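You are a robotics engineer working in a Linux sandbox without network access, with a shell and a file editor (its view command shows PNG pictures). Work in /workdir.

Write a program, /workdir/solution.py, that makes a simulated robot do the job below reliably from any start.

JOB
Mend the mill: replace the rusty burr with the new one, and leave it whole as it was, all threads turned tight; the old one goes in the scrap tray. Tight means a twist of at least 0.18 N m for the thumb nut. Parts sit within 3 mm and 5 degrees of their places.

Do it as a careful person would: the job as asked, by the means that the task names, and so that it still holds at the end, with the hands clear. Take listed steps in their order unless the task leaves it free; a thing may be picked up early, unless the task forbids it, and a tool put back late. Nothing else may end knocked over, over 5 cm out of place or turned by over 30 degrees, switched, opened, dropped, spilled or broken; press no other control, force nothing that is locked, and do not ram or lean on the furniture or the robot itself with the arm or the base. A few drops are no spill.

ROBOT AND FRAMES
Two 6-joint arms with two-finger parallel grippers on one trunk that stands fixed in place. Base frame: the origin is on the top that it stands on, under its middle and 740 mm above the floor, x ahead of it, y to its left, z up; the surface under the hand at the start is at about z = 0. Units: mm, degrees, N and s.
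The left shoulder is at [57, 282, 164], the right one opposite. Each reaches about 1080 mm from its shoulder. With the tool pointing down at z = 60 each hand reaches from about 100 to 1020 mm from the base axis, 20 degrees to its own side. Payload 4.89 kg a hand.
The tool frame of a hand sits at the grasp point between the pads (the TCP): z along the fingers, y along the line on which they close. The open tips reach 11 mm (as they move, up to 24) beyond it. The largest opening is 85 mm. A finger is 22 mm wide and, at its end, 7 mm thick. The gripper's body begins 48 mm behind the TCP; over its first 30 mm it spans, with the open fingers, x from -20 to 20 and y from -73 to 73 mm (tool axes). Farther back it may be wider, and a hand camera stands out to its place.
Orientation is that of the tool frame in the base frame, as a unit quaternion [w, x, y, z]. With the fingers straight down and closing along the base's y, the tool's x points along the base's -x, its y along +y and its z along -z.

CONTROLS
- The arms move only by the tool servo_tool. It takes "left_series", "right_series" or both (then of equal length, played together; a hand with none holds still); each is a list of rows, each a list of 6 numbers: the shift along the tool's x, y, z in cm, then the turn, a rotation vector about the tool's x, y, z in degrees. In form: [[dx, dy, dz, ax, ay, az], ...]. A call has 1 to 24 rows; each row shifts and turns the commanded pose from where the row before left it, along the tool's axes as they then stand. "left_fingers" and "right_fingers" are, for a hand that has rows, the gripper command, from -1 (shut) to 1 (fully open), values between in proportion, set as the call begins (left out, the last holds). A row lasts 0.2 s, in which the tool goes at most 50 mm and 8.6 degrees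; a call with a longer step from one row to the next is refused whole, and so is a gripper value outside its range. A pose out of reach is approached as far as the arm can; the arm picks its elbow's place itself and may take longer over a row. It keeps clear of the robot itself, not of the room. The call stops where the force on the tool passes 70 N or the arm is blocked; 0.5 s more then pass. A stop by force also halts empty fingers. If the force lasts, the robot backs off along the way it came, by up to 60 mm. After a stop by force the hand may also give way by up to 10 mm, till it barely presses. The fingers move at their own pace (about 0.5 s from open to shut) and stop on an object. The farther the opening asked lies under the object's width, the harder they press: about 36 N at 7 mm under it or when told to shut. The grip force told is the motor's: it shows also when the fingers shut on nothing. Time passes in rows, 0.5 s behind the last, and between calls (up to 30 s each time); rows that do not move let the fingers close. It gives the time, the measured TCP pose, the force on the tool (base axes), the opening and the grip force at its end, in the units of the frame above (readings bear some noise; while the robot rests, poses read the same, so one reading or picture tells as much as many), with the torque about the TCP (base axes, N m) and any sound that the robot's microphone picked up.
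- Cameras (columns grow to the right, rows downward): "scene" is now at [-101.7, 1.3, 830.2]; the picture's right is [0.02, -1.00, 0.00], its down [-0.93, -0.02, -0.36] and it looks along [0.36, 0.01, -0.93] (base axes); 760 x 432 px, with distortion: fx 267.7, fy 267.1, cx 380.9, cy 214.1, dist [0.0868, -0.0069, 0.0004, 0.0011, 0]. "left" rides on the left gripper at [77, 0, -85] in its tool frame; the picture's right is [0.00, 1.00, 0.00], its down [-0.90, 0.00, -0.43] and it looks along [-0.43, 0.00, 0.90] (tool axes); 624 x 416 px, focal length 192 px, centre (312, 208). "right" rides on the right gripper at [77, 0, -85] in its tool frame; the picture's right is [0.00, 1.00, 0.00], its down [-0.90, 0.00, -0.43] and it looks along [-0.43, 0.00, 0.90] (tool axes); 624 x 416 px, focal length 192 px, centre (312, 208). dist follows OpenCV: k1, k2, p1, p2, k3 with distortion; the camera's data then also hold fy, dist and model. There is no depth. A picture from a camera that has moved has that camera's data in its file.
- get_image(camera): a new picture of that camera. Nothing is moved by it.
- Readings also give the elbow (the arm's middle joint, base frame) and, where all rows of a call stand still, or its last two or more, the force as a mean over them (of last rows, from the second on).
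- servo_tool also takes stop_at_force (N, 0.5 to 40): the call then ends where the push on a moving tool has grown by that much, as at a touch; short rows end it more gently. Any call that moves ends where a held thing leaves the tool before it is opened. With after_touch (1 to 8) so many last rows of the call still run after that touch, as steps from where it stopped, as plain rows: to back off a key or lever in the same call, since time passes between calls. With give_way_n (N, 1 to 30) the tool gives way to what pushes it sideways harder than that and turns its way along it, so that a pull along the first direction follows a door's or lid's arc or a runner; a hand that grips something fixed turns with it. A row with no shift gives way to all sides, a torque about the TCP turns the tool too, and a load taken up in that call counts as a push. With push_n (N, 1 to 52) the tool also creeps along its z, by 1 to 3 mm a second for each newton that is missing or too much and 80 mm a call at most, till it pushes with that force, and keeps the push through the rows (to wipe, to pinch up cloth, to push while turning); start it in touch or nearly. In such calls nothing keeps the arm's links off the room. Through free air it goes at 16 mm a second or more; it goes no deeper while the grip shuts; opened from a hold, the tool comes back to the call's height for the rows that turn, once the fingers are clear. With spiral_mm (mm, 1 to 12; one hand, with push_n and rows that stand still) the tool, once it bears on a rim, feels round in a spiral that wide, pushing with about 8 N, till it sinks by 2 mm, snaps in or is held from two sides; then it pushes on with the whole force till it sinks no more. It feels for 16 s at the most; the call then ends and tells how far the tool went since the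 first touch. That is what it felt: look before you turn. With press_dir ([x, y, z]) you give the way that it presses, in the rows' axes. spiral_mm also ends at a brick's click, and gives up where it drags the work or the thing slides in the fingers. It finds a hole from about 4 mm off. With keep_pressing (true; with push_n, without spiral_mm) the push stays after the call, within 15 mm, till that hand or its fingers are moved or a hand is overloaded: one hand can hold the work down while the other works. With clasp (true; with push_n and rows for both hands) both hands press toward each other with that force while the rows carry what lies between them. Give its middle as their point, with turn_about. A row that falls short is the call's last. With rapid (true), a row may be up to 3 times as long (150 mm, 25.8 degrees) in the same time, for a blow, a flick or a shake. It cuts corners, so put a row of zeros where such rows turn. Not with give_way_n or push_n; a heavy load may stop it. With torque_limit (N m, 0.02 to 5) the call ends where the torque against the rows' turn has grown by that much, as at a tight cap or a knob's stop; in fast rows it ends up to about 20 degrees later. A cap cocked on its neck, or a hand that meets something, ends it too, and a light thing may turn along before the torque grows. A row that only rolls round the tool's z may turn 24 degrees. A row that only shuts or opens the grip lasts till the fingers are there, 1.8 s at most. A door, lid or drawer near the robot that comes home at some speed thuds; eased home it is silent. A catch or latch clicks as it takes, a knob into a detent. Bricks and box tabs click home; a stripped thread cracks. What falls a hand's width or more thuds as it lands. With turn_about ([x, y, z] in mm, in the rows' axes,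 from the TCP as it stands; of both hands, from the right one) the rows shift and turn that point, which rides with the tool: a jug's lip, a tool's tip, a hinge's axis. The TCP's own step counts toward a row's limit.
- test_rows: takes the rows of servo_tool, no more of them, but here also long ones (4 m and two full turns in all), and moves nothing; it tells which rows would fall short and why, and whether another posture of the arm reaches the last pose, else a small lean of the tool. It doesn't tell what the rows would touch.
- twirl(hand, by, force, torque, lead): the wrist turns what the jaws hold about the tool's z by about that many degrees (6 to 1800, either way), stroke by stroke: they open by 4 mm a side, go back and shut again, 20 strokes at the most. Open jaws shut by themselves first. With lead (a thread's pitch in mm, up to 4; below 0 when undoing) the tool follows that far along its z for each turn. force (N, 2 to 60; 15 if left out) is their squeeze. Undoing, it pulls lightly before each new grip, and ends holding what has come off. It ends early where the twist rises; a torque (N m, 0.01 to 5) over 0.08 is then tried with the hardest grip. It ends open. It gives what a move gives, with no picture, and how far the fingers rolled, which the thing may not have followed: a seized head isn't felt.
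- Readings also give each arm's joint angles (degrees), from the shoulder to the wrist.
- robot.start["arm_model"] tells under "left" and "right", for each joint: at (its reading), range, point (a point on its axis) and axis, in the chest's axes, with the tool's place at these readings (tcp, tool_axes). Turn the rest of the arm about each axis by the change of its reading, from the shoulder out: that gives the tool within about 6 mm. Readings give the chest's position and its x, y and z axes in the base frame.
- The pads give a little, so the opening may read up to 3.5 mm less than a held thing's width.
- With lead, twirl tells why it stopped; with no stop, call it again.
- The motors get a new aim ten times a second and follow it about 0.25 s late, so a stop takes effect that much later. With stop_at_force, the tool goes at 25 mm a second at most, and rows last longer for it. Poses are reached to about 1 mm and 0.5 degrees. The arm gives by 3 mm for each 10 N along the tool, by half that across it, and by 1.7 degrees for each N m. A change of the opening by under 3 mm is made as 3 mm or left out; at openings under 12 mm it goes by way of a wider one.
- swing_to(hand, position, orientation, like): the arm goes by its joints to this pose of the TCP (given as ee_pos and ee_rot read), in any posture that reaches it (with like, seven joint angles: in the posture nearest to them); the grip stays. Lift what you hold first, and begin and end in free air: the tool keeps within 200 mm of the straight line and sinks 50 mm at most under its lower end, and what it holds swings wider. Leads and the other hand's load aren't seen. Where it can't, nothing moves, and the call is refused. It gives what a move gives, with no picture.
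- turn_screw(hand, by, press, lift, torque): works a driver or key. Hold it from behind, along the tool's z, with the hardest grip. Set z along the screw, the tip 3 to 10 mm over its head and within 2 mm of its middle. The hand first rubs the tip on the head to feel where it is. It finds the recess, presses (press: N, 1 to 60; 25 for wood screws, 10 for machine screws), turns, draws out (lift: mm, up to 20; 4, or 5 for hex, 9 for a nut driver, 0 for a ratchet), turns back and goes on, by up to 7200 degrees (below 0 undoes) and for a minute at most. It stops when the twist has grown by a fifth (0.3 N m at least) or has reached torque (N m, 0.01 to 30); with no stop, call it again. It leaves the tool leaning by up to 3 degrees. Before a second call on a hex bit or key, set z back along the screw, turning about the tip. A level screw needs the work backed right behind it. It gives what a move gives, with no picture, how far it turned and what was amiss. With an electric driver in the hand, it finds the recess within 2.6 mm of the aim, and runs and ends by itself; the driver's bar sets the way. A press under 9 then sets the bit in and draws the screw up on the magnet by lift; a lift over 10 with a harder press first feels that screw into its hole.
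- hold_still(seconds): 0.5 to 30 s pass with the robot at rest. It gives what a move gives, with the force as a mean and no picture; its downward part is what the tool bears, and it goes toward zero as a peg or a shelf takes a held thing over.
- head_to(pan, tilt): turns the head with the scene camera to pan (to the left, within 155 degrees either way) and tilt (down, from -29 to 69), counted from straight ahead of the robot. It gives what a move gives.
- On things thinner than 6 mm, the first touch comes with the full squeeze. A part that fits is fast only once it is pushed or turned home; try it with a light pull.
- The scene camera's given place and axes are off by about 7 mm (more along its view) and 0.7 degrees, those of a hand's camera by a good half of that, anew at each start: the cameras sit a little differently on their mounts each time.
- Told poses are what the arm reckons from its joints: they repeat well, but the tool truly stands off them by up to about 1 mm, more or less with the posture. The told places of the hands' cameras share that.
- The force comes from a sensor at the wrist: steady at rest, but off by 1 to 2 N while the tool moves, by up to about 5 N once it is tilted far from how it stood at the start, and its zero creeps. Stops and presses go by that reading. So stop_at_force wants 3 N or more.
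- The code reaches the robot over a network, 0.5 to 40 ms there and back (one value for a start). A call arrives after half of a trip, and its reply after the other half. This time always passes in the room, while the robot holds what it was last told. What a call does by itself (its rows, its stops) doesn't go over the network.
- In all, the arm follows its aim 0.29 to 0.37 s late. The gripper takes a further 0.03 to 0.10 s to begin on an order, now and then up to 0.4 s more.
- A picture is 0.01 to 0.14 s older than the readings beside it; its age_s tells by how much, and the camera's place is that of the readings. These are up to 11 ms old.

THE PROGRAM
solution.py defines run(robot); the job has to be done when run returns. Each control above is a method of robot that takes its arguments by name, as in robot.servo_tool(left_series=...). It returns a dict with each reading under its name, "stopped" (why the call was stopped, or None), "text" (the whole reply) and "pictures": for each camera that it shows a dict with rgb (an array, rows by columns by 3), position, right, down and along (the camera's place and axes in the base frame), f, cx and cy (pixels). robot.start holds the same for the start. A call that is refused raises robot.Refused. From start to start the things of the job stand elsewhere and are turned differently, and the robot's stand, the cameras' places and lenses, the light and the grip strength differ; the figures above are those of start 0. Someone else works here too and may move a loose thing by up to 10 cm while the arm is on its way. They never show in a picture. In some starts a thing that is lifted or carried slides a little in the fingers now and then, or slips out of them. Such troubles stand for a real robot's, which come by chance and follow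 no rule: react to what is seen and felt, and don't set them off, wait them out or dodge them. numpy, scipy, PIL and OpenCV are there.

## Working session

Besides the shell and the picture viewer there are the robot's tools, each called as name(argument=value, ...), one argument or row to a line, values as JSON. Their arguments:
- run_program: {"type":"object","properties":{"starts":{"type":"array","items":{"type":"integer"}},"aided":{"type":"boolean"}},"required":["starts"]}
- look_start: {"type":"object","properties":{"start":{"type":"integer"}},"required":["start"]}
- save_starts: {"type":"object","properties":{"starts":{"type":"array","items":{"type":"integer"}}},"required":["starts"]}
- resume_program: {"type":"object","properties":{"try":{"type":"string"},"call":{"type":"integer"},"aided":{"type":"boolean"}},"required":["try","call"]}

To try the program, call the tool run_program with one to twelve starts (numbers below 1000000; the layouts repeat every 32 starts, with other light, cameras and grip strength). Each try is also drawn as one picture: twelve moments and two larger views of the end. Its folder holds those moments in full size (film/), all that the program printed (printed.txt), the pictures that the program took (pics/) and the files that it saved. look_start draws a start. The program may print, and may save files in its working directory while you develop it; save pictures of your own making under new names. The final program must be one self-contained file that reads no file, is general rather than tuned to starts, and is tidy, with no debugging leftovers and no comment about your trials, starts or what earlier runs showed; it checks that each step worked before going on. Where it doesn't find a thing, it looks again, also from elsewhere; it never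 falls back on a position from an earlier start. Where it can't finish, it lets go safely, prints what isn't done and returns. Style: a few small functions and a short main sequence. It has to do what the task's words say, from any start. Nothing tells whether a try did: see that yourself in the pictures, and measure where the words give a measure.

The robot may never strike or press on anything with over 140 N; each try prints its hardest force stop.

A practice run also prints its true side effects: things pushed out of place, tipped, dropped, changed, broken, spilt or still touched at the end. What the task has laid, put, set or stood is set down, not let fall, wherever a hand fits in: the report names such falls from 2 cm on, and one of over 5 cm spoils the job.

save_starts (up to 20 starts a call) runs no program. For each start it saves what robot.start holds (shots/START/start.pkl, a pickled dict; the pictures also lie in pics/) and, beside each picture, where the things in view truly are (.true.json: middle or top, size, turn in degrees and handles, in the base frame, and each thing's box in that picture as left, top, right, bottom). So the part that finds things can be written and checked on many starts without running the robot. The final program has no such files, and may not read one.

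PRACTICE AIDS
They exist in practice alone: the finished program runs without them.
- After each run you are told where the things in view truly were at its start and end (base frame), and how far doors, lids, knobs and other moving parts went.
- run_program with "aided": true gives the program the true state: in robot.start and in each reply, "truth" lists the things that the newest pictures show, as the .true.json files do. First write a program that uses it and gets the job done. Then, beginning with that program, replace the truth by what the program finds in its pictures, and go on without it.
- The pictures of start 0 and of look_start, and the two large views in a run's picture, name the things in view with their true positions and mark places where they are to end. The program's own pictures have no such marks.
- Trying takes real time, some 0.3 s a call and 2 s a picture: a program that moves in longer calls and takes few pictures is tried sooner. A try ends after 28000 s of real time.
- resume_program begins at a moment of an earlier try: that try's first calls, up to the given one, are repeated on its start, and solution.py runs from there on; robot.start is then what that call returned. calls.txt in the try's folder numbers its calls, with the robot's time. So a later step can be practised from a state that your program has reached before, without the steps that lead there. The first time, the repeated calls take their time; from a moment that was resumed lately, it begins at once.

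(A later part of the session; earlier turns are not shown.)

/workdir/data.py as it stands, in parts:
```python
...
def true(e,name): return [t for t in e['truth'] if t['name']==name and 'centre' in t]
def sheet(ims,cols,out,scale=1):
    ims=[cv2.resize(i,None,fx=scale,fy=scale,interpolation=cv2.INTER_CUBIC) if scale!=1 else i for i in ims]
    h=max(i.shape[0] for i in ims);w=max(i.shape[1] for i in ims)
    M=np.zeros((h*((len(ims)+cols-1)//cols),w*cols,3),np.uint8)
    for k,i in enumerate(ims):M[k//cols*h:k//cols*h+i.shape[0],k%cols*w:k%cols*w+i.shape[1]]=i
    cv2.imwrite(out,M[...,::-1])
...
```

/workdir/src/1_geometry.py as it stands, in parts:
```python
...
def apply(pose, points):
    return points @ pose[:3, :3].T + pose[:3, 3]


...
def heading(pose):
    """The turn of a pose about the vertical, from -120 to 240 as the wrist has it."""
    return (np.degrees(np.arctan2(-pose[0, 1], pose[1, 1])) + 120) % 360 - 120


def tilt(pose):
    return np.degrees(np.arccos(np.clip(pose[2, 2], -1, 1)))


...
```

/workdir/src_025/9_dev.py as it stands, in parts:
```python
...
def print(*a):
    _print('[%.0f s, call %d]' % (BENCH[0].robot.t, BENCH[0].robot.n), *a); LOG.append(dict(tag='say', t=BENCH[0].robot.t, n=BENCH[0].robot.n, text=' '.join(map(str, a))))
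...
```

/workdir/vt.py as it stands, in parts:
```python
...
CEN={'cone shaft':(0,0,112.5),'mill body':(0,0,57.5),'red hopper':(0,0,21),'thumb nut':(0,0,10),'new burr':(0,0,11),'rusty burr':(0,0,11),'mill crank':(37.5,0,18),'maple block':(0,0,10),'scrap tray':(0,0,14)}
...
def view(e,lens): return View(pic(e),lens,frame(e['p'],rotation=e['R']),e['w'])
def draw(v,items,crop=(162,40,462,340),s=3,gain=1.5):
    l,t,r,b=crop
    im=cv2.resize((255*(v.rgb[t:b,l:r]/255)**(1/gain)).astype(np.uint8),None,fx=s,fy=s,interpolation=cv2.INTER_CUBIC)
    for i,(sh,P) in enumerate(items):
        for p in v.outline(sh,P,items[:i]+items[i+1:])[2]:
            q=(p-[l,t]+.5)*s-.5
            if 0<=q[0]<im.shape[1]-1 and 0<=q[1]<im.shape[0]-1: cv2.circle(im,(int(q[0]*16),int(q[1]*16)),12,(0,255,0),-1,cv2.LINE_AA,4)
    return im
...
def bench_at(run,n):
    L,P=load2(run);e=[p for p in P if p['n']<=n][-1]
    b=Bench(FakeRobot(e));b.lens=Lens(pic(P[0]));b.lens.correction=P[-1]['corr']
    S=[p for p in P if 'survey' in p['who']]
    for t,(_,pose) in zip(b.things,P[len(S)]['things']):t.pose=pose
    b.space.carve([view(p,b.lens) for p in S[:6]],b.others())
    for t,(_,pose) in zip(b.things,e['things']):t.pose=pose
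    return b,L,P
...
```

run_program(
  starts=[0,3,6,8,10,13,17,19,21,23,24,28],
  aided=true,
)

```text
start 0: the program ran to its end; ended at 1402 s after 713 calls; force stops 0; side effects: mill burr old was dropped, not set down; mill crank was dropped, not set down; mill hopper was dropped, not set down; mill nut0 was dropped, not set down; picture: runs/028_start0/film.png
truly, at the start (base frame, mm): mill body middle [190.0, 32.0, 58.0], turned -86.0 degrees; new burr middle [260.0, -162.0, 31.0], turned -71.0 degrees; cone shaft middle [190.0, 31.0, 113.0], turned -86.0 degrees; red hopper middle [190.0, 32.0, 121.0], turned -86.0 degrees; mill crank middle [192.0, -7.0, 164.0], turned -86.0 degrees; thumb nut middle [185.0, 97.0, 114.0], turned -86.0 degrees; thumb nut middle [194.0, -34.0, 114.0], turned -86.0 degrees; rusty burr middle [190.0, 32.0, 89.0], turned -86.0 degrees; scrap tray top [214.0, 309.0, 4.0], turned -82.0 degrees; leaflet middle [431.0, 154.0, 133.0], turned -89.0 degrees; scrap tray middle [214.0, 309.0, 14.0], turned -82.0 degrees
truly, at the end (base frame, mm): mill body middle [189.0, 31.0, 58.0], turned -86.0 degrees; new burr middle [189.0, 31.0, 89.0], turned 4.0 degrees; cone shaft middle [189.0, 31.0, 113.0], turned -86.0 degrees; red hopper middle [188.0, 31.0, 121.0], turned -86.0 degrees; mill crank middle [192.0, -8.0, 163.0], turned -86.0 degrees; thumb nut middle [184.0, 97.0, 114.0], turned -102.0 degrees; thumb nut middle [193.0, -34.0, 114.0], turned -88.0 degrees; rusty burr middle [209.0, 333.0, 15.0], turned 85.0 degrees; scrap tray top [211.0, 333.0, 4.0], turned -95.0 degrees; leaflet middle [434.0, 158.0, 133.0], turned -88.0 degrees; maple block middle [259.0, -162.0, 10.0], turned -71.0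 degrees; scrap tray middle [211.0, 333.0, 14.0], turned -95.0 degrees
[264 s, call 130] DROP thumb nut [185. 102. 188.]
[266 s, call 131] Trying again: the thumb nut slipped out of the fingers.
[410 s, call 223] DROP rusty burr [207. 240. 217.]
[411 s, call 224] Trying again: the rusty burr slipped out of the fingers.
[618 s, call 328] DROP new burr [ 295. -211.   62.]
[620 s, call 329] Trying again: the new burr slipped out of the fingers.
[747 s, call 387] DROP hopper [ 340. -116.  222.]
[749 s, call 388] Trying again: the hopper slipped out of the fingers.
[1029 s, call 525] DROP thumb nut [184.  99. 162.]
[1030 s, call 526] Trying again: the thumb nut slipped out of the fingers.
[1272 s, call 656] DROP crank [214.  98. 206.]
[1274 s, call 657] Trying again: the crank slipped out of the fingers.
[1397 s, call 712] The mill is mended.

start 3: the program ran to its end; ended at 681 s after 323 calls; force stops 1, the hardest at 70 N; side effects: none; picture: runs/028_start3/film.png
truly, at the start (base frame, mm): mill body middle [210.0, 70.0, 58.0], turned -139.0 degrees; new burr middle [255.0, -170.0, 31.0], turned -67.0 degrees; cone shaft middle [210.0, 70.0, 113.0], turned -139.0 degrees; red hopper middle [210.0, 70.0, 121.0], turned -139.0 degrees; mill crank middle [180.0, 45.0, 164.0], turned -139.0 degrees; thumb nut middle [260.0, 113.0, 114.0], turned -139.0 degrees; thumb nut middle [160.0, 27.0, 114.0], turned -139.0 degrees; rusty burr middle [210.0, 70.0, 89.0], turned -139.0 degrees; scrap tray top [265.0, 308.0, 4.0], turned -72.0 degrees; scrap tray middle [265.0, 308.0, 14.0], turned -72.0 degrees; leaflet middle [524.0, 202.0, 133.0], turned -74.0 degrees
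truly, at the end (base frame, mm): mill body middle [210.0, 70.0, 58.0], turned -139.0 degrees; new burr middle [255.0, -170.0, 31.0], turned -67.0 degrees; cone shaft middle [210.0, 70.0, 113.0], turned -130.0 degrees; red hopper middle [210.0, 70.0, 121.0], turned -139.0 degrees; mill crank middle [315.0, -29.0, 18.0], turned -121.0 degrees; thumb nut middle [260.0, 113.0, 114.0], turned -139.0 degrees; thumb nut middle [43.0, 239.0, 10.0], turned -22.0 degrees; rusty burr middle [210.0, 70.0, 89.0], turned -139.0 degrees; scrap tray top [265.0, 308.0, 4.0], turned -72.0 degrees; scrap tray middle [265.0, 308.0, 14.0], turned -72.0 degrees; leaflet middle [524.0, 202.0, 133.0], turned -74.0 degrees
[72 s, call 29] DROP crank [276.   2. 208.]
[74 s, call 30] Trying again: the crank slipped out of the fingers.
[142 s, call 52] Trying again: the fingers met something on their way to the crank.
[353 s, call 154] DROP thumb nut [172. 146. 188.]
[354 s, call 155] Trying again: the thumb nut slipped out of the fingers.
[408 s, call 181] Trying again: the hand did not get to the thumb nut.
[459 s, call 209] Trying again: the hand did not get to the thumb nut.
[513 s, call 237] Trying again: the hand did not get to the thumb nut.
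[570 s, call 267] Trying again: the hand did not get to the thumb nut.
[631 s, call 299] Trying again: the hand did not get to the thumb nut.
[667 s, call 320] Stopped: the thumb nut could not be handled. Not done: taking off a thumb nut, taking off a thumb nut, taking off the hopper, putting the rusty burr in the scrap tray, fitting the new burr, fitting the hopper, tightening a thumb nut, tightening a thumb nut, turning the shaft back, fitting the crank.

start 6: the program ran to its end; ended at 1171 s after 534 calls; force stops 0; side effects: mill crank was dropped, not set down; mill hopper was dropped, not set down; picture: runs/028_start6/film.png
truly, at the start (base frame, mm): mill body middle [202.0, 131.0, 58.0], turned -90.0 degrees; new burr middle [193.0, -76.0, 31.0], turned -92.0 degrees; cone shaft middle [202.0, 131.0, 113.0], turned -90.0 degrees; red hopper middle [202.0, 131.0, 121.0], turned -90.0 degrees; mill crank middle [202.0, 92.0, 164.0], turned -90.0 degrees; thumb nut middle [202.0, 197.0, 114.0], turned -90.0 degrees; thumb nut middle [202.0, 65.0, 114.0], turned -90.0 degrees; rusty burr middle [202.0, 131.0, 89.0], turned -90.0 degrees; scrap tray top [257.0, 336.0, 4.0], turned 85.0 degrees; leaflet middle [444.0, 200.0, 133.0], turned -90.0 degrees; scrap tray middle [257.0, 336.0, 14.0], turned 85.0 degrees
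truly, at the end (base frame, mm): mill body middle [203.0, 131.0, 58.0], turned -90.0 degrees; new burr middle [203.0, 130.0, 89.0], turned 90.0 degrees; cone shaft middle [203.0, 131.0, 113.0], turned -89.0 degrees; red hopper middle [245.0, 8.0, 29.0], turned 4.0 degrees; mill crank middle [333.0, -44.0, 18.0], turned -35.0 degrees; thumb nut middle [314.0, -120.0, 10.0], turned -2.0 degrees; thumb nut middle [404.0, -166.0, 10.0], turned -105.0 degrees; rusty burr middle [258.0, 338.0, 15.0], turned -4.0 degrees; scrap tray top [257.0, 336.0, 4.0], turned 85.0 degrees; leaflet middle [446.0, 200.0, 133.0], turned -89.0 degrees; maple block middle [192.0, -76.0, 10.0], turned -92.0 degrees; hinge pin middle [282.0, -287.0, 21.0], turned -90.0 degrees; pin rest middle [285.0, -315.0, 11.0], turned -90.0 degrees
[70 s, call 29] DROP crank [297. -26. 205.]
[72 s, call 30] Trying again: the crank slipped out of the fingers.
[271 s, call 127] DROP thumb nut [296. -89. 158.]
[273 s, call 128] Trying again: the thumb nut slipped out of the fingers.
[521 s, call 270] DROP hopper [221.  88. 219.]
[522 s, call 271] Trying again: the hopper slipped out of the fingers.
[692 s, call 360] DROP new burr [170. -56.  62.]
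[694 s, call 362] Trying again: the new burr slipped out of the fingers.
[832 s, call 436] DROP hopper [246.  22. 220.]
[834 s, call 437] Trying again: the hopper slipped out of the fingers.
[1140 s, call 533] Stopped: the hopper was not found. Not done: fitting the hopper, tightening a thumb nut, tightening a thumb nut, turning the shaft back, fitting the crank.

start 8: the program ran to its end; ended at 1537 s after 735 calls; force stops 0; side effects: mill nut0 was dropped, not set down; mill crank was dropped, not set down; mill hopper was dropped, not set down; picture: runs/028_start8/film.png
truly, at the start (base frame, mm): mill body middle [272.0, 157.0, 58.0], turned -91.0 degrees; new burr middle [202.0, -129.0, 31.0], turned -103.0 degrees; cone shaft middle [272.0, 157.0, 113.0], turned -91.0 degrees; red hopper middle [272.0, 157.0, 121.0], turned -91.0 degrees; mill crank middle [272.0, 118.0, 164.0], turned -91.0 degrees; thumb nut middle [274.0, 223.0, 114.0], turned -91.0 degrees; thumb nut middle [271.0, 91.0, 114.0], turned -91.0 degrees; rusty burr middle [272.0, 157.0, 89.0], turned -91.0 degrees; scrap tray top [274.0, 372.0, 4.0], turned -69.0 degrees; leaflet middle [491.0, 116.0, 133.0], turned -96.0 degrees
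truly, at the end (base frame, mm): mill body middle [272.0, 157.0, 58.0], turned -91.0 degrees; new burr middle [272.0, 157.0, 89.0], turned -1.0 degrees; cone shaft middle [272.0, 157.0, 113.0], turned -92.0 degrees; red hopper middle [272.0, 158.0, 121.0], turned -91.0 degrees; mill crank middle [271.0, 119.0, 164.0], turned -92.0 degrees; thumb nut middle [273.0, 223.0, 114.0], turned -20.0 degrees; thumb nut middle [271.0, 91.0, 114.0], turned -4.0 degrees; rusty burr middle [275.0, 374.0, 15.0], turned -67.0 degrees; scrap tray top [274.0, 372.0, 4.0], turned -69.0 degrees; leaflet middle [491.0, 116.0, 133.0], turned -96.0 degrees; scrap tray middle [274.0, 372.0, 14.0], turned -69.0 degrees; maple block middle [202.0, -131.0, 10.0], turned -103.0 degrees
[70 s, call 29] DROP crank [212. 147. 206.]
[72 s, call 30] Trying again: the crank slipped out of the fingers.
[381 s, call 179] DROP thumb nut [191. 165. 188.]
[382 s, call 180] Trying again: the thumb nut slipped out of the fingers.
[851 s, call 378] DROP new burr [ 310. -132.   63.]
[853 s, call 379] Trying again: the new burr slipped out of the fingers.
[984 s, call 449] DROP hopper [204. 146. 220.]
[985 s, call 450] Trying again: the hopper slipped out of the fingers.
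[1366 s, call 645] DROP crank [214.  66. 206.]
[1367 s, call 646] Trying again: the crank slipped out of the fingers.
[1534 s, call 734] The mill is mended.

start 10: the program ran to its end; ended at 1310 s after 594 calls; force stops 0; side effects: mill burr old was dropped, not set down; picture: runs/028_start10/film.png
truly, at the start (base frame, mm): mill body middle [184.0, 81.0, 58.0], turned -78.0 degrees; new burr middle [225.0, -129.0, 31.0], turned -115.0 degrees; cone shaft middle [184.0, 80.0, 113.0], turned -78.0 degrees; red hopper middle [184.0, 81.0, 121.0], turned -78.0 degrees; mill crank middle [192.0, 42.0, 164.0], turned -78.0 degrees; thumb nut middle [170.0, 145.0, 114.0], turned -78.0 degrees; thumb nut middle [198.0, 16.0, 114.0], turned -78.0 degrees; rusty burr middle [184.0, 81.0, 89.0], turned -78.0 degrees; scrap tray top [232.0, 285.0, 4.0], turned -83.0 degrees; leaflet middle [435.0, -21.0, 133.0], turned -98.0 degrees; scrap tray middle [232.0, 285.0, 14.0], turned -83.0 degrees
truly, at the end (base frame, mm): mill body middle [183.0, 80.0, 58.0], turned -78.0 degrees; new burr middle [228.0, -133.0, 31.0], turned -118.0 degrees; cone shaft middle [183.0, 80.0, 113.0], turned -78.0 degrees; red hopper middle [348.0, 374.0, 21.0], turned 150.0 degrees; mill crank middle [303.0, 134.0, 18.0], turned -90.0 degrees; thumb nut middle [285.0, -269.0, 10.0], turned 107.0 degrees; thumb nut middle [104.0, -45.0, 10.0], turned -133.0 degrees; rusty burr middle [227.0, 273.0, 15.0], turned 3.0 degrees; scrap tray top [225.0, 297.0, 4.0], turned -92.0 degrees; scrap tray middle [225.0, 297.0, 14.0], turned -92.0 degrees; leaflet middle [464.0, -25.0, 133.0], turned -101.0 degrees
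[277 s, call 128] DROP thumb nut [294. 329. 158.]
[278 s, call 129] Trying again: the thumb nut slipped out of the fingers.
[361 s, call 224] Trying again: the thumb nut did not stay where it was put.
[502 s, call 298] DROP hopper [273. 244. 219.]
[504 s, call 299] Trying again: the hopper slipped out of the fingers.
[794 s, call 427] DROP rusty burr [229. 285. 217.]
[796 s, call 428] Trying again: the rusty burr slipped out of the fingers.
[867 s, call 452] Trying again: the fingers met something on their way to the rusty burr.
[983 s, call 485] Trying again: the fingers met something on their way to the rusty burr.
[1054 s, call 511] Trying again: the fingers met something on their way to the rusty burr.
[1125 s, call 537] Trying again: the fingers met something on their way to the rusty burr.
[1241 s, call 570] Trying again: the fingers met something on their way to the rusty burr.
[1276 s, call 591] Stopped: the rusty burr could not be handled. Not done: putting the rusty burr in the scrap tray, fitting the new burr, fitting the hopper, tightening a thumb nut, tightening a thumb nut, turning the shaft back, fitting the crank.

start 13: the program ran to its end; ended at 558 s after 250 calls; force stops 0; side effects: none; picture: runs/028_start13/film.png
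truly, at the start (base frame, mm): mill body middle [170.0, 39.0, 58.0], turned -73.0 degrees; new burr middle [208.0, -198.0, 31.0], turned -74.0 degrees; cone shaft middle [170.0, 39.0, 113.0], turned -73.0 degrees; red hopper middle [170.0, 39.0, 121.0], turned -73.0 degrees; mill crank middle [182.0, 2.0, 164.0], turned -73.0 degrees; thumb nut middle [151.0, 102.0, 114.0], turned -73.0 degrees; thumb nut middle [190.0, -24.0, 114.0], turned -73.0 degrees; rusty burr middle [170.0, 39.0, 89.0], turned -73.0 degrees; scrap tray top [189.0, 244.0, 4.0], turned -71.0 degrees; grey drying tray middle [550.0, -280.0, 589.0], turned 0.0 degrees; lunch box lid middle [550.0, -365.0, 598.0], turned 0.0 degrees; leaflet middle [445.0, 142.0, 133.0], turned -72.0 degrees; scrap tray middle [189.0, 244.0, 14.0], turned -71.0 degrees
truly, at the end (base frame, mm): mill body middle [169.0, 43.0, 58.0], turned -73.0 degrees; new burr middle [208.0, -198.0, 31.0], turned -74.0 degrees; cone shaft middle [169.0, 43.0, 113.0], turned -73.0 degrees; red hopper middle [169.0, 43.0, 121.0], turned -73.0 degrees; mill crank middle [301.0, 15.0, 18.0], turned -90.0 degrees; thumb nut middle [149.0, 106.0, 114.0], turned -73.0 degrees; thumb nut middle [255.0, -80.0, 12.0], turned -72.0 degrees; rusty burr middle [169.0, 43.0, 89.0], turned -73.0 degrees; scrap tray top [189.0, 244.0, 4.0], turned -71.0 degrees; maple block middle [208.0, -198.0, 10.0], turned -74.0 degrees; leaflet middle [445.0, 142.0, 133.0], turned -72.0 degrees; scrap tray middle [189.0, 244.0, 14.0], turned -71.0 degrees
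[168 s, call 78] DROP thumb nut [264. -85. 158.]
[169 s, call 79] Trying again: the thumb nut slipped out of the fingers.
[231 s, call 106] Trying again: the fingers met something on their way to the thumb nut.
[295 s, call 137] Trying again: the fingers met something on their way to the thumb nut.
[358 s, call 166] Trying again: the fingers met something on their way to the thumb nut.
[431 s, call 195] Trying again: the fingers met something on their way to the thumb nut.
[501 s, call 224] Trying again: the fingers met something on their way to the thumb nut.
[538 s, call 247] Stopped: the thumb nut could not be handled. Not done: taking off a thumb nut, taking off a thumb nut, taking off the hopper, putting the rusty burr in the scrap tray, fitting the new burr, fitting the hopper, tightening a thumb nut, tightening a thumb nut, turning the shaft back, fitting the crank.

start 17: the program ran to its end; ended at 138 s after 55 calls; force stops 0; side effects: none; picture: runs/028_start17/film.png
truly, at the start (base frame, mm): mill body middle [223.0, 47.0, 58.0], turned -79.0 degrees; new burr middle [283.0, -177.0, 31.0], turned -112.0 degrees; cone shaft middle [223.0, 47.0, 113.0], turned -79.0 degrees; red hopper middle [223.0, 47.0, 121.0], turned -79.0 degrees; mill crank middle [231.0, 9.0, 164.0], turned -79.0 degrees; thumb nut middle [210.0, 112.0, 114.0], turned -79.0 degrees; thumb nut middle [236.0, -17.0, 114.0], turned -79.0 degrees; rusty burr middle [223.0, 47.0, 89.0], turned -79.0 degrees; scrap tray top [207.0, 244.0, 4.0], turned -75.0 degrees; leaflet middle [495.0, 30.0, 133.0], turned -99.0 degrees; short divider middle [540.0, -145.0, 607.0], turned 0.0 degrees; yellow pot lid middle [524.0, 406.0, 590.0], turned 90.0 degrees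; foil burrito middle [555.0, 320.0, 602.0], turned 0.0 degrees; foil burrito middle [555.0, 245.0, 602.0], turned 0.0 degrees; bamboo tray middle [600.0, 360.0, 585.0], turned 0.0 degrees; teal lunch box middle [600.0, 40.0, 609.0], turned -90.0 degrees
truly, at the end (base frame, mm): mill body middle [223.0, 47.0, 58.0], turned -79.0 degrees; new burr middle [283.0, -177.0, 31.0], turned -112.0 degrees; cone shaft middle [223.0, 47.0, 113.0], turned -79.0 degrees; red hopper middle [223.0, 47.0, 121.0], turned -79.0 degrees; mill crank middle [50.0, 29.0, 12.0], turned -50.0 degrees; thumb nut middle [210.0, 112.0, 114.0], turned -79.0 degrees; thumb nut middle [236.0, -17.0, 114.0], turned -79.0 degrees; rusty burr middle [223.0, 47.0, 89.0], turned -79.0 degrees; scrap tray top [207.0, 244.0, 4.0], turned -75.0 degrees; foil burrito middle [555.0, 245.0, 602.0], turned 0.0 degrees; maple block middle [283.0, -177.0, 10.0], turned -112.0 degrees; bamboo tray middle [600.0, 360.0, 585.0], turned 0.0 degrees; scrap tray middle [207.0, 244.0, 14.0], turned -75.0 degrees; teal lunch box middle [600.0, 40.0, 609.0], turned -90.0 degrees; leaflet middle [495.0, 30.0, 133.0], turned -99.0 degrees
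[69 s, call 29] DROP crank [173.  -6. 205.]
[71 s, call 30] Trying again: the crank slipped out of the fingers.
[104 s, call 52] Stopped: the crank lies where the hand cannot grip it. Not done: taking off the crank, taking off a thumb nut, taking off a thumb nut, taking off the hopper, putting the rusty burr in the scrap tray, fitting the new burr, fitting the hopper, tightening a thumb nut, tightening a thumb nut, turning the shaft back, fitting the crank.

start 19: the program ran to its end; ended at 1438 s after 705 calls; force stops 0; side effects: mill hopper was dropped, not set down; mill crank was dropped, not set down; picture: runs/028_start19/film.png
truly, at the start (base frame, mm): mill body middle [181.0, 202.0, 58.0], turned -106.0 degrees; new burr middle [190.0, -38.0, 31.0], turned -84.0 degrees; cone shaft middle [181.0, 202.0, 113.0], turned -106.0 degrees; red hopper middle [181.0, 202.0, 121.0], turned -106.0 degrees; mill crank middle [171.0, 165.0, 164.0], turned -106.0 degrees; thumb nut middle [199.0, 266.0, 114.0], turned -106.0 degrees; thumb nut middle [164.0, 139.0, 114.0], turned -106.0 degrees; rusty burr middle [181.0, 202.0, 89.0], turned -106.0 degrees; scrap tray top [239.0, 403.0, 4.0], turned -78.0 degrees; leaflet middle [424.0, 177.0, 133.0], turned -93.0 degrees; scrap tray middle [239.0, 403.0, 14.0], turned -78.0 degrees
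truly, at the end (base frame, mm): mill body middle [181.0, 202.0, 58.0], turned -106.0 degrees; new burr middle [181.0, 202.0, 89.0], turned -106.0 degrees; cone shaft middle [181.0, 202.0, 113.0], turned -106.0 degrees; red hopper middle [181.0, 202.0, 121.0], turned -105.0 degrees; mill crank middle [170.0, 164.0, 164.0], turned -106.0 degrees; thumb nut middle [199.0, 266.0, 114.0], turned -165.0 degrees; thumb nut middle [163.0, 139.0, 114.0], turned -106.0 degrees; rusty burr middle [236.0, 406.0, 15.0], turned 12.0 degrees; scrap tray top [239.0, 403.0, 4.0], turned -78.0 degrees; leaflet middle [441.0, 181.0, 133.0], turned -87.0 degrees; scrap tray middle [239.0, 403.0, 14.0], turned -78.0 degrees; maple block middle [185.0, -39.0, 10.0], turned -86.0 degrees
[68 s, call 29] DROP crank [204. 159. 206.]
[69 s, call 30] Trying again: the crank slipped out of the fingers.
[522 s, call 275] DROP hopper [297.   0. 221.]
[524 s, call 276] Trying again: the hopper slipped out of the fingers.
[1152 s, call 565] DROP crank [198. 169. 206.]
[1154 s, call 566] Trying again: the crank slipped out of the fingers.
[1434 s, call 704] The mill is mended.

start 21: the program ran to its end; ended at 1563 s after 679 calls; force stops 0; side effects: mill nut1 was dropped, not set down; mill crank was dropped, not set down; mill nut0 was dropped, not set down; picture: runs/028_start21/film.png
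truly, at the start (base frame, mm): mill body middle [140.0, 88.0, 58.0], turned -77.0 degrees; new burr middle [197.0, -124.0, 31.0], turned -109.0 degrees; cone shaft middle [140.0, 88.0, 113.0], turned -77.0 degrees; red hopper middle [140.0, 88.0, 121.0], turned -77.0 degrees; mill crank middle [148.0, 50.0, 164.0], turned -77.0 degrees; thumb nut middle [125.0, 152.0, 114.0], turned -77.0 degrees; thumb nut middle [155.0, 24.0, 114.0], turned -77.0 degrees; rusty burr middle [140.0, 88.0, 89.0], turned -77.0 degrees; scrap tray top [216.0, 309.0, 4.0], turned -90.0 degrees; leaflet middle [387.0, -12.0, 133.0], turned -91.0 degrees
truly, at the end (base frame, mm): mill body middle [139.0, 88.0, 58.0], turned -77.0 degrees; new burr middle [197.0, -124.0, 31.0], turned -109.0 degrees; cone shaft middle [139.0, 88.0, 113.0], turned -77.0 degrees; red hopper middle [140.0, 88.0, 121.0], turned -77.0 degrees; mill crank middle [105.0, -104.0, 18.0], turned -90.0 degrees; thumb nut middle [156.0, 240.0, 12.0], turned 58.0 degrees; thumb nut middle [255.0, 166.0, 10.0], turned -148.0 degrees; rusty burr middle [140.0, 88.0, 89.0], turned -77.0 degrees; scrap tray top [219.0, 316.0, 4.0], turned -88.0 degrees; scrap tray middle [219.0, 316.0, 14.0], turned -88.0 degrees; leaflet middle [387.0, -12.0, 133.0], turned -91.0 degrees
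[68 s, call 29] DROP crank [123.   8. 205.]
[69 s, call 30] Trying again: the crank slipped out of the fingers.
[430 s, call 174] DROP thumb nut [203. 130. 188.]
[432 s, call 175] Trying again: the thumb nut slipped out of the fingers.
[1177 s, call 488] DROP thumb nut [240. 210. 158.]
[1178 s, call 489] Trying again: the thumb nut slipped out of the fingers.
[1238 s, call 518] Trying again: the fingers met something on their way to the thumb nut.
[1302 s, call 552] Trying again: the fingers met something on their way to the thumb nut.
[1371 s, call 585] Trying again: the fingers met something on their way to the thumb nut.
[1441 s, call 618] Trying again: the fingers met something on their way to the thumb nut.
[1506 s, call 651] Trying again: the fingers met something on their way to the thumb nut.
[1544 s, call 676] Stopped: the thumb nut could not be handled. Not done: taking off a thumb nut, taking off the hopper, putting the rusty burr in the scrap tray, fitting the new burr, fitting the hopper, tightening a thumb nut, tightening a thumb nut, turning the shaft back, fitting the crank.

start 23: the program ran to its end; ended at 985 s after 450 calls; force stops 0; side effects: mill scrap was pushed out of place; mill burr old was dropped, not set down; picture: runs/028_start23/film.png
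truly, at the start (base frame, mm): mill body middle [250.0, 30.0, 58.0], turned -101.0 degrees; new burr middle [196.0, -198.0, 31.0], turned -100.0 degrees; cone shaft middle [250.0, 29.0, 113.0], turned -101.0 degrees; red hopper middle [250.0, 30.0, 121.0], turned -101.0 degrees; mill crank middle [243.0, -9.0, 164.0], turned -101.0 degrees; thumb nut middle [263.0, 94.0, 114.0], turned -101.0 degrees; thumb nut middle [237.0, -35.0, 114.0], turned -101.0 degrees; rusty burr middle [250.0, 30.0, 89.0], turned -101.0 degrees; scrap tray top [192.0, 250.0, 4.0], turned -81.0 degrees; leaflet middle [456.0, -18.0, 133.0], turned -93.0 degrees; grey drying tray middle [600.0, -280.0, 589.0], turned 0.0 degrees; maple block middle [196.0, -198.0, 10.0], turned -100.0 degrees; scrap tray middle [192.0, 250.0, 14.0], turned -81.0 degrees
truly, at the end (base frame, mm): mill body middle [250.0, 30.0, 58.0], turned -101.0 degrees; new burr middle [198.0, -199.0, 31.0], turned -100.0 degrees; cone shaft middle [250.0, 29.0, 113.0], turned -101.0 degrees; red hopper middle [316.0, 314.0, 21.0], turned -60.0 degrees; mill crank middle [121.0, 104.0, 18.0], turned -120.0 degrees; thumb nut middle [308.0, 210.0, 10.0], turned 3.0 degrees; thumb nut middle [271.0, -119.0, 10.0], turned -133.0 degrees; rusty burr middle [316.0, -243.0, 27.0], turned -102.0 degrees; scrap tray top [327.0, -284.0, 4.0], turned -113.0 degrees; scrap tray middle [327.0, -284.0, 14.0], turned -113.0 degrees; maple block middle [196.0, -198.0, 10.0], turned -100.0 degrees; leaflet middle [456.0, -18.0, 133.0], turned -93.0 degrees; hinge pin middle [282.0, -437.0, 21.0], turned -90.0 degrees; pin rest middle [285.0, -465.0, 11.0], turned -90.0 degrees; hinge pin middle [282.0, -493.0, 21.0], turned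 -90.0 degrees; grey drying tray middle [600.0, -280.0, 589.0], turned 0.0 degrees
[293 s, call 145] DROP hopper [282. 172. 218.]
[294 s, call 146] Trying again: the hopper slipped out of the fingers.
[448 s, call 220] Trying again: the rusty burr slipped out of the fingers.
[539 s, call 257] Trying again: the fingers missed the rusty burr.
[651 s, call 313] Trying again: the fingers met something on their way to the rusty burr.
[757 s, call 368] Trying again: the fingers met something on their way to the rusty burr.
[836 s, call 397] Trying again: the fingers met something on their way to the rusty burr.
[914 s, call 426] Trying again: the fingers met something on their way to the rusty burr.
[950 s, call 447] Stopped: the rusty burr could not be handled. Not done: putting the rusty burr in the scrap tray, fitting the new burr, fitting the hopper, tightening a thumb nut, tightening a thumb nut, turning the shaft back, fitting the crank.

start 24: the program ran to its end; ended at 928 s after 430 calls; force stops 0; side effects: none; picture: runs/028_start24/film.png
truly, at the start (base frame, mm): mill body middle [169.0, 30.0, 58.0], turned -94.0 degrees; new burr middle [266.0, -175.0, 31.0], turned -56.0 degrees; cone shaft middle [169.0, 30.0, 113.0], turned -94.0 degrees; red hopper middle [169.0, 30.0, 121.0], turned -94.0 degrees; mill crank middle [166.0, -9.0, 164.0], turned -94.0 degrees; thumb nut middle [173.0, 96.0, 114.0], turned -94.0 degrees; thumb nut middle [164.0, -36.0, 114.0], turned -94.0 degrees; rusty burr middle [169.0, 30.0, 89.0], turned -94.0 degrees; scrap tray top [266.0, 222.0, 4.0], turned -93.0 degrees; leaflet middle [493.0, 44.0, 133.0], turned -84.0 degrees; grey drying tray middle [600.0, -230.0, 589.0], turned 0.0 degrees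; maple block middle [266.0, -175.0, 10.0], turned -56.0 degrees; scrap tray middle [266.0, 222.0, 14.0], turned -93.0 degrees; lunch box lid middle [600.0, -315.0, 598.0], turned 0.0 degrees
truly, at the end (base frame, mm): mill body middle [168.0, 30.0, 58.0], turned -94.0 degrees; new burr middle [266.0, -175.0, 31.0], turned -56.0 degrees; cone shaft middle [168.0, 30.0, 113.0], turned -93.0 degrees; red hopper middle [168.0, 30.0, 121.0], turned -94.0 degrees; mill crank middle [315.0, 44.0, 18.0], turned -179.0 degrees; thumb nut middle [105.0, -121.0, 13.0], turned -91.0 degrees; thumb nut middle [331.0, -45.0, 10.0], turned 40.0 degrees; rusty burr middle [168.0, 30.0, 89.0], turned -94.0 degrees; scrap tray top [266.0, 222.0, 4.0], turned -93.0 degrees; maple block middle [266.0, -175.0, 10.0], turned -56.0 degrees; hinge pin middle [282.0, -387.0, 21.0], turned -90.0 degrees; pin rest middle [285.0, -415.0, 11.0], turned -90.0 degrees; red knob middle [197.0, -460.0, 18.0], turned 90.0 degrees; hinge pin middle [282.0, -443.0, 21.0], turned -90.0 degrees
[68 s, call 29] DROP crank [301.  22. 206.]
[69 s, call 30] Trying again: the crank slipped out of the fingers.
[310 s, call 148] DROP thumb nut [199. -34. 158.]
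[312 s, call 149] Trying again: the thumb nut slipped out of the fingers.
[483 s, call 233] DROP thumb nut [165. 195. 158.]
[485 s, call 234] Trying again: the thumb nut slipped out of the fingers.
[587 s, call 286] Trying again: the fingers met something on their way to the thumb nut.
[659 s, call 316] Trying again: the fingers met something on their way to the thumb nut.
[728 s, call 346] Trying again: the fingers met something on their way to the thumb nut.
[796 s, call 376] Trying again: the fingers met something on their way to the thumb nut.
[866 s, call 405] Trying again: the fingers met something on their way to the thumb nut.
[907 s, call 427] Stopped: the thumb nut could not be handled. Not done: taking off a thumb nut, taking off the hopper, putting the rusty burr in the scrap tray, fitting the new burr, fitting the hopper, tightening a thumb nut, tightening a thumb nut, turning the shaft back, fitting the crank.

start 28: the program ran to its end; ended at 1405 s after 756 calls; force stops 0; side effects: mill burr old was dropped, not set down; mill crank was dropped, not set down; mill nut0 was dropped, not set down; mill burr was dropped, not set down; picture: runs/028_start28/film.png
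truly, at the start (base frame, mm): mill body middle [132.0, 38.0, 58.0], turned -96.0 degrees; new burr middle [184.0, -141.0, 31.0], turned -76.0 degrees; cone shaft middle [132.0, 37.0, 113.0], turned -96.0 degrees; red hopper middle [132.0, 38.0, 121.0], turned -96.0 degrees; mill crank middle [128.0, -1.0, 164.0], turned -96.0 degrees; thumb nut middle [139.0, 103.0, 114.0], turned -96.0 degrees; thumb nut middle [125.0, -28.0, 114.0], turned -96.0 degrees; rusty burr middle [132.0, 38.0, 89.0], turned -96.0 degrees; scrap tray top [256.0, 259.0, 4.0], turned -74.0 degrees; foil burrito middle [555.0, 295.0, 602.0], turned 0.0 degrees; foil burrito middle [555.0, 370.0, 602.0], turned 0.0 degrees; bamboo tray middle [600.0, 410.0, 585.0], turned 0.0 degrees; long divider middle [600.0, -152.0, 607.0], turned 0.0 degrees; teal lunch box middle [600.0, 90.0, 609.0], turned -90.0 degrees; orange spoon middle [600.0, -196.0, 590.0], turned 0.0 degrees; grey drying tray middle [600.0, -230.0, 589.0], turned 0.0 degrees
truly, at the end (base frame, mm): mill body middle [131.0, 37.0, 58.0], turned -96.0 degrees; new burr middle [132.0, 37.0, 89.0], turned -96.0 degrees; cone shaft middle [132.0, 37.0, 113.0], turned -97.0 degrees; red hopper middle [132.0, 37.0, 121.0], turned -96.0 degrees; mill crank middle [127.0, -2.0, 164.0], turned -97.0 degrees; thumb nut middle [139.0, 103.0, 114.0], turned 0.0 degrees; thumb nut middle [124.0, -29.0, 114.0], turned 5.0 degrees; rusty burr middle [254.0, 250.0, 15.0], turned -74.0 degrees; scrap tray top [253.0, 250.0, 4.0], turned -75.0 degrees; foil burrito middle [555.0, 295.0, 602.0], turned 0.0 degrees; maple block middle [184.0, -147.0, 10.0], turned -72.0 degrees; foil burrito middle [555.0, 370.0, 602.0], turned 0.0 degrees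; scrap tray middle [253.0, 250.0, 14.0], turned -75.0 degrees; teal lunch box middle [600.0, 90.0, 609.0], turned -90.0 degrees; leaflet middle [474.0, 109.0, 133.0], turned -100.0 degrees; bamboo tray middle [600.0, 410.0, 585.0], turned 0.0 degrees
[257 s, call 128] DROP thumb nut [239. 118. 158.]
[259 s, call 129] Trying again: the thumb nut slipped out of the fingers.
[435 s, call 232] DROP rusty burr [259. 261. 217.]
[436 s, call 233] Trying again: the rusty burr slipped out of the fingers.
[534 s, call 282] DROP new burr [153. -34. 219.]
[536 s, call 283] Trying again: the new burr slipped out of the fingers.
[833 s, call 453] DROP thumb nut [140. 104. 162.]
[835 s, call 454] Trying again: the thumb nut slipped out of the fingers.
[905 s, call 482] Trying again: the fingers met something on their way to the thumb nut.
[965 s, call 511] Trying again: the fingers met something on their way to the thumb nut.
[1229 s, call 663] DROP crank [132.  38. 206.]
[1230 s, call 664] Trying again: the crank slipped out of the fingers.
[1402 s, call 755] The mill is mended.
```

```bash
cd /workdir && cat > dg.py <<'E'
# picture at the approach before each failed take, with the believed poses drawn in
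from vt import *
ims=[]
for a in sys.argv[1:]:
    r,n=a.split(':');r='runs/'+r;n=int(n)
    b,L,P=bench_at(r,n);e=[p for p in P if p['n']<=n][-1];v=view(e,b.lens)
    ims.append(draw(v,[(t.shape,t.pose) for t in b.things if t.pose is not None],(162,60,462,330),2,1.2))
    print(a,'tool',e['p'].round(),e['R'][:,2].round(2))
    for t in b.things:
        nm={'crank':'mill crank','hopper':'red hopper','mill':'mill body','block':'maple block'}.get(t.name,t.name)
        T=true(e,nm) if nm in CEN and t.pose is not None else []
        if T:
            c=apply(t.pose,np.array(CEN[nm],float));x=min(T,key=lambda x:norm(x['centre']-c))
            if norm(c[:2]-e['p'][:2])<130:print('   ',t.name,c.round(),round(tilt(t.pose)),round(heading(t.pose)),'true',x['centre'],x['tilt'],x['yaw'])
    for x in L:
        if x['tag']=='move' and e['n']<x['n']<=e['n']+3:print('      ',x['who'][:20],x['p'],x['F'],x['w'],*[y[:60] for y in x['ex']])
sheet(ims,3,'pics/n1.png')
E
python3 dg.py 028_start13:106 028_start21:518 028_start24:286 028_start28:482 028_start10:452 028_start3:52
```

```text
028_start13:106 tool [222. -92.  69.] [ 0.47  0.18 -0.86]
    block [ 206. -197.   10.] 0 106 true [208.0, -198.0, 10.0] 0 -74.0
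    thumb nut [255. -81.  12.] 63 -79 true [255.0, -80.0, 12.0] 61 -72.0
    new burr [ 206. -198.   31.] 0 104 true [208.0, -198.0, 31.0] 0 -74.0
       play<play<move [224.8 -90.9  63.4] [-1.3, 2.2, 1.6] 42.2
       play<play<move [237.4 -86.5  39.5] [1.4, -0.6, 0.8] 41.4 stopped in row 8 (right hand): the force on the tool changed
       play<play<grip [237.5 -87.7  39.2] [1.5, -7.6, -0.5] 48.5
028_start21:518 tool [162. 234.  79.] [-0.05  0.08 -1.  ]
    scrap tray [219. 310.  14.] 0 89 true [216.0, 309.0, 14.0] 0 -90.0
    thumb nut [252. 165.  10.] 0 150 true [255.0, 166.0, 10.0] 180 -148.0
    thumb nut [157. 240.  12.] 64 -74 true [156.0, 240.0, 12.0] 61 58.0
       play<play<move [159.7 233.3  72.4] [0.2, 0.5, -0.4] 42.0
       play<play<move [159.3 235.6  49.8] [-0.1, 0.8, 0.5] 42.3 stopped in row 8 (right hand): the force on the tool changed
       play<play<grip [158.5 235.1  49.7] [0.3, 0.2, -0.9] 50.4
028_start24:286 tool [ 152. -121.   58.] [-0.71  0.   -0.71]
    block [ 265. -174.   10.] 0 125 true [266.0, -175.0, 10.0] 0 -56.0
    thumb nut [ 104. -121.   12.] 90 0 true [105.0, -121.0, 13.0] 90 -91.0
    new burr [ 265. -175.   31.] 0 124 true [266.0, -175.0, 31.0] 0 -56.0
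       play<play<move [ 147.2 -121.1   52.1] [-1.1, -1.7, 1.4] 42.4
       play<play<move [ 139.3 -121.2   44. ] [-1.8, -1.6, 0.8] 42.4 stopped in row 5 (right hand): the force on the tool changed
       play<play<grip [ 139.2 -121.3   44. ] [-2.1, -2.5, 1.6] 50.5
028_start28:482 tool [332.  44.  74.] [ 0.18 -0.37 -0.91]
    crank [285.  15.  18.] 0 -30 true [285.0, 15.0, 18.0] 0 -30.0
    thumb nut [338.  22.  12.] 91 149 true [337.0, 21.0, 13.0] 90 -117.0
       play<play<move [334.3  39.7  67.9] [-0.7, 1.8, 1.2] 42.0
       play<play<move [338.6  31.8  47.9] [-0.3, 1.8, -0.1] 42.0 stopped in row 7 (right hand): the force on the tool changed
       play<play<grip [338.6  31.7  47.9] [-0.4, 2.0, -0.1] 50.1
028_start10:452 tool [225. 272.  82.] [ 0.  0. -1.]
    scrap tray [229. 284.  14.] 0 98 true [225.0, 297.0, 14.0] 0 -92.0
    rusty burr [226. 273.  11.] 0 4 true [227.0, 273.0, 15.0] 0 3.0
       play<play<move [226.3 272.5  75. ] [-0.9, -1.2, -0.6] 64.1
       play<play<move [226.3 273.1  45.7] [-0.8, -1.9, 0.6] 64.4 stopped in row 9 (right hand): the force on the tool changed
       play<play<grip [226.3 273.   45.7] [-1.0, -1.2, -1.0] 72.4
028_start3:52 tool [220. -54.  70.] [ 0.51 -0.21 -0.83]
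    mill [209.  69.  57.] 0 220 true [210.0, 70.0, 58.0] 0 -139.0
    block [ 254. -172.   10.] 0 113 true [255.0, -170.0, 10.0] 0 -67.0
    crank [274. -35.  13.] 88 -97 true [274.0, -35.0, 12.0] 90 -113.0
    hopper [209.  69. 121.] 0 220 true [210.0, 70.0, 121.0] 0 -139.0
    thumb nut [159.  27. 114.] 0 220 true [160.0, 27.0, 114.0] 0 -139.0
    rusty burr [209.  69.  89.] 0 220 true [210.0, 70.0, 89.0] 0 -139.0
    new burr [ 254. -171.   31.] 0 112 true [255.0, -170.0, 31.0] 0 -67.0
       play<play<move [224.8 -54.3  63.2] [-1.2, 0.1, 0.4] 42.5
       play<play<move [241.5 -61.7  36.9] [-1.2, -1.3, -0.8] 42.5 stops so far: 1, the hardest at 70 N stopped in row 9 (right hand): the force on the tool passed 
       play<play<grip [241.  -60.9  38.4] [-0.7, 0.1, 0.0] 50.4 stops so far: 1, the hardest at 70 N
```

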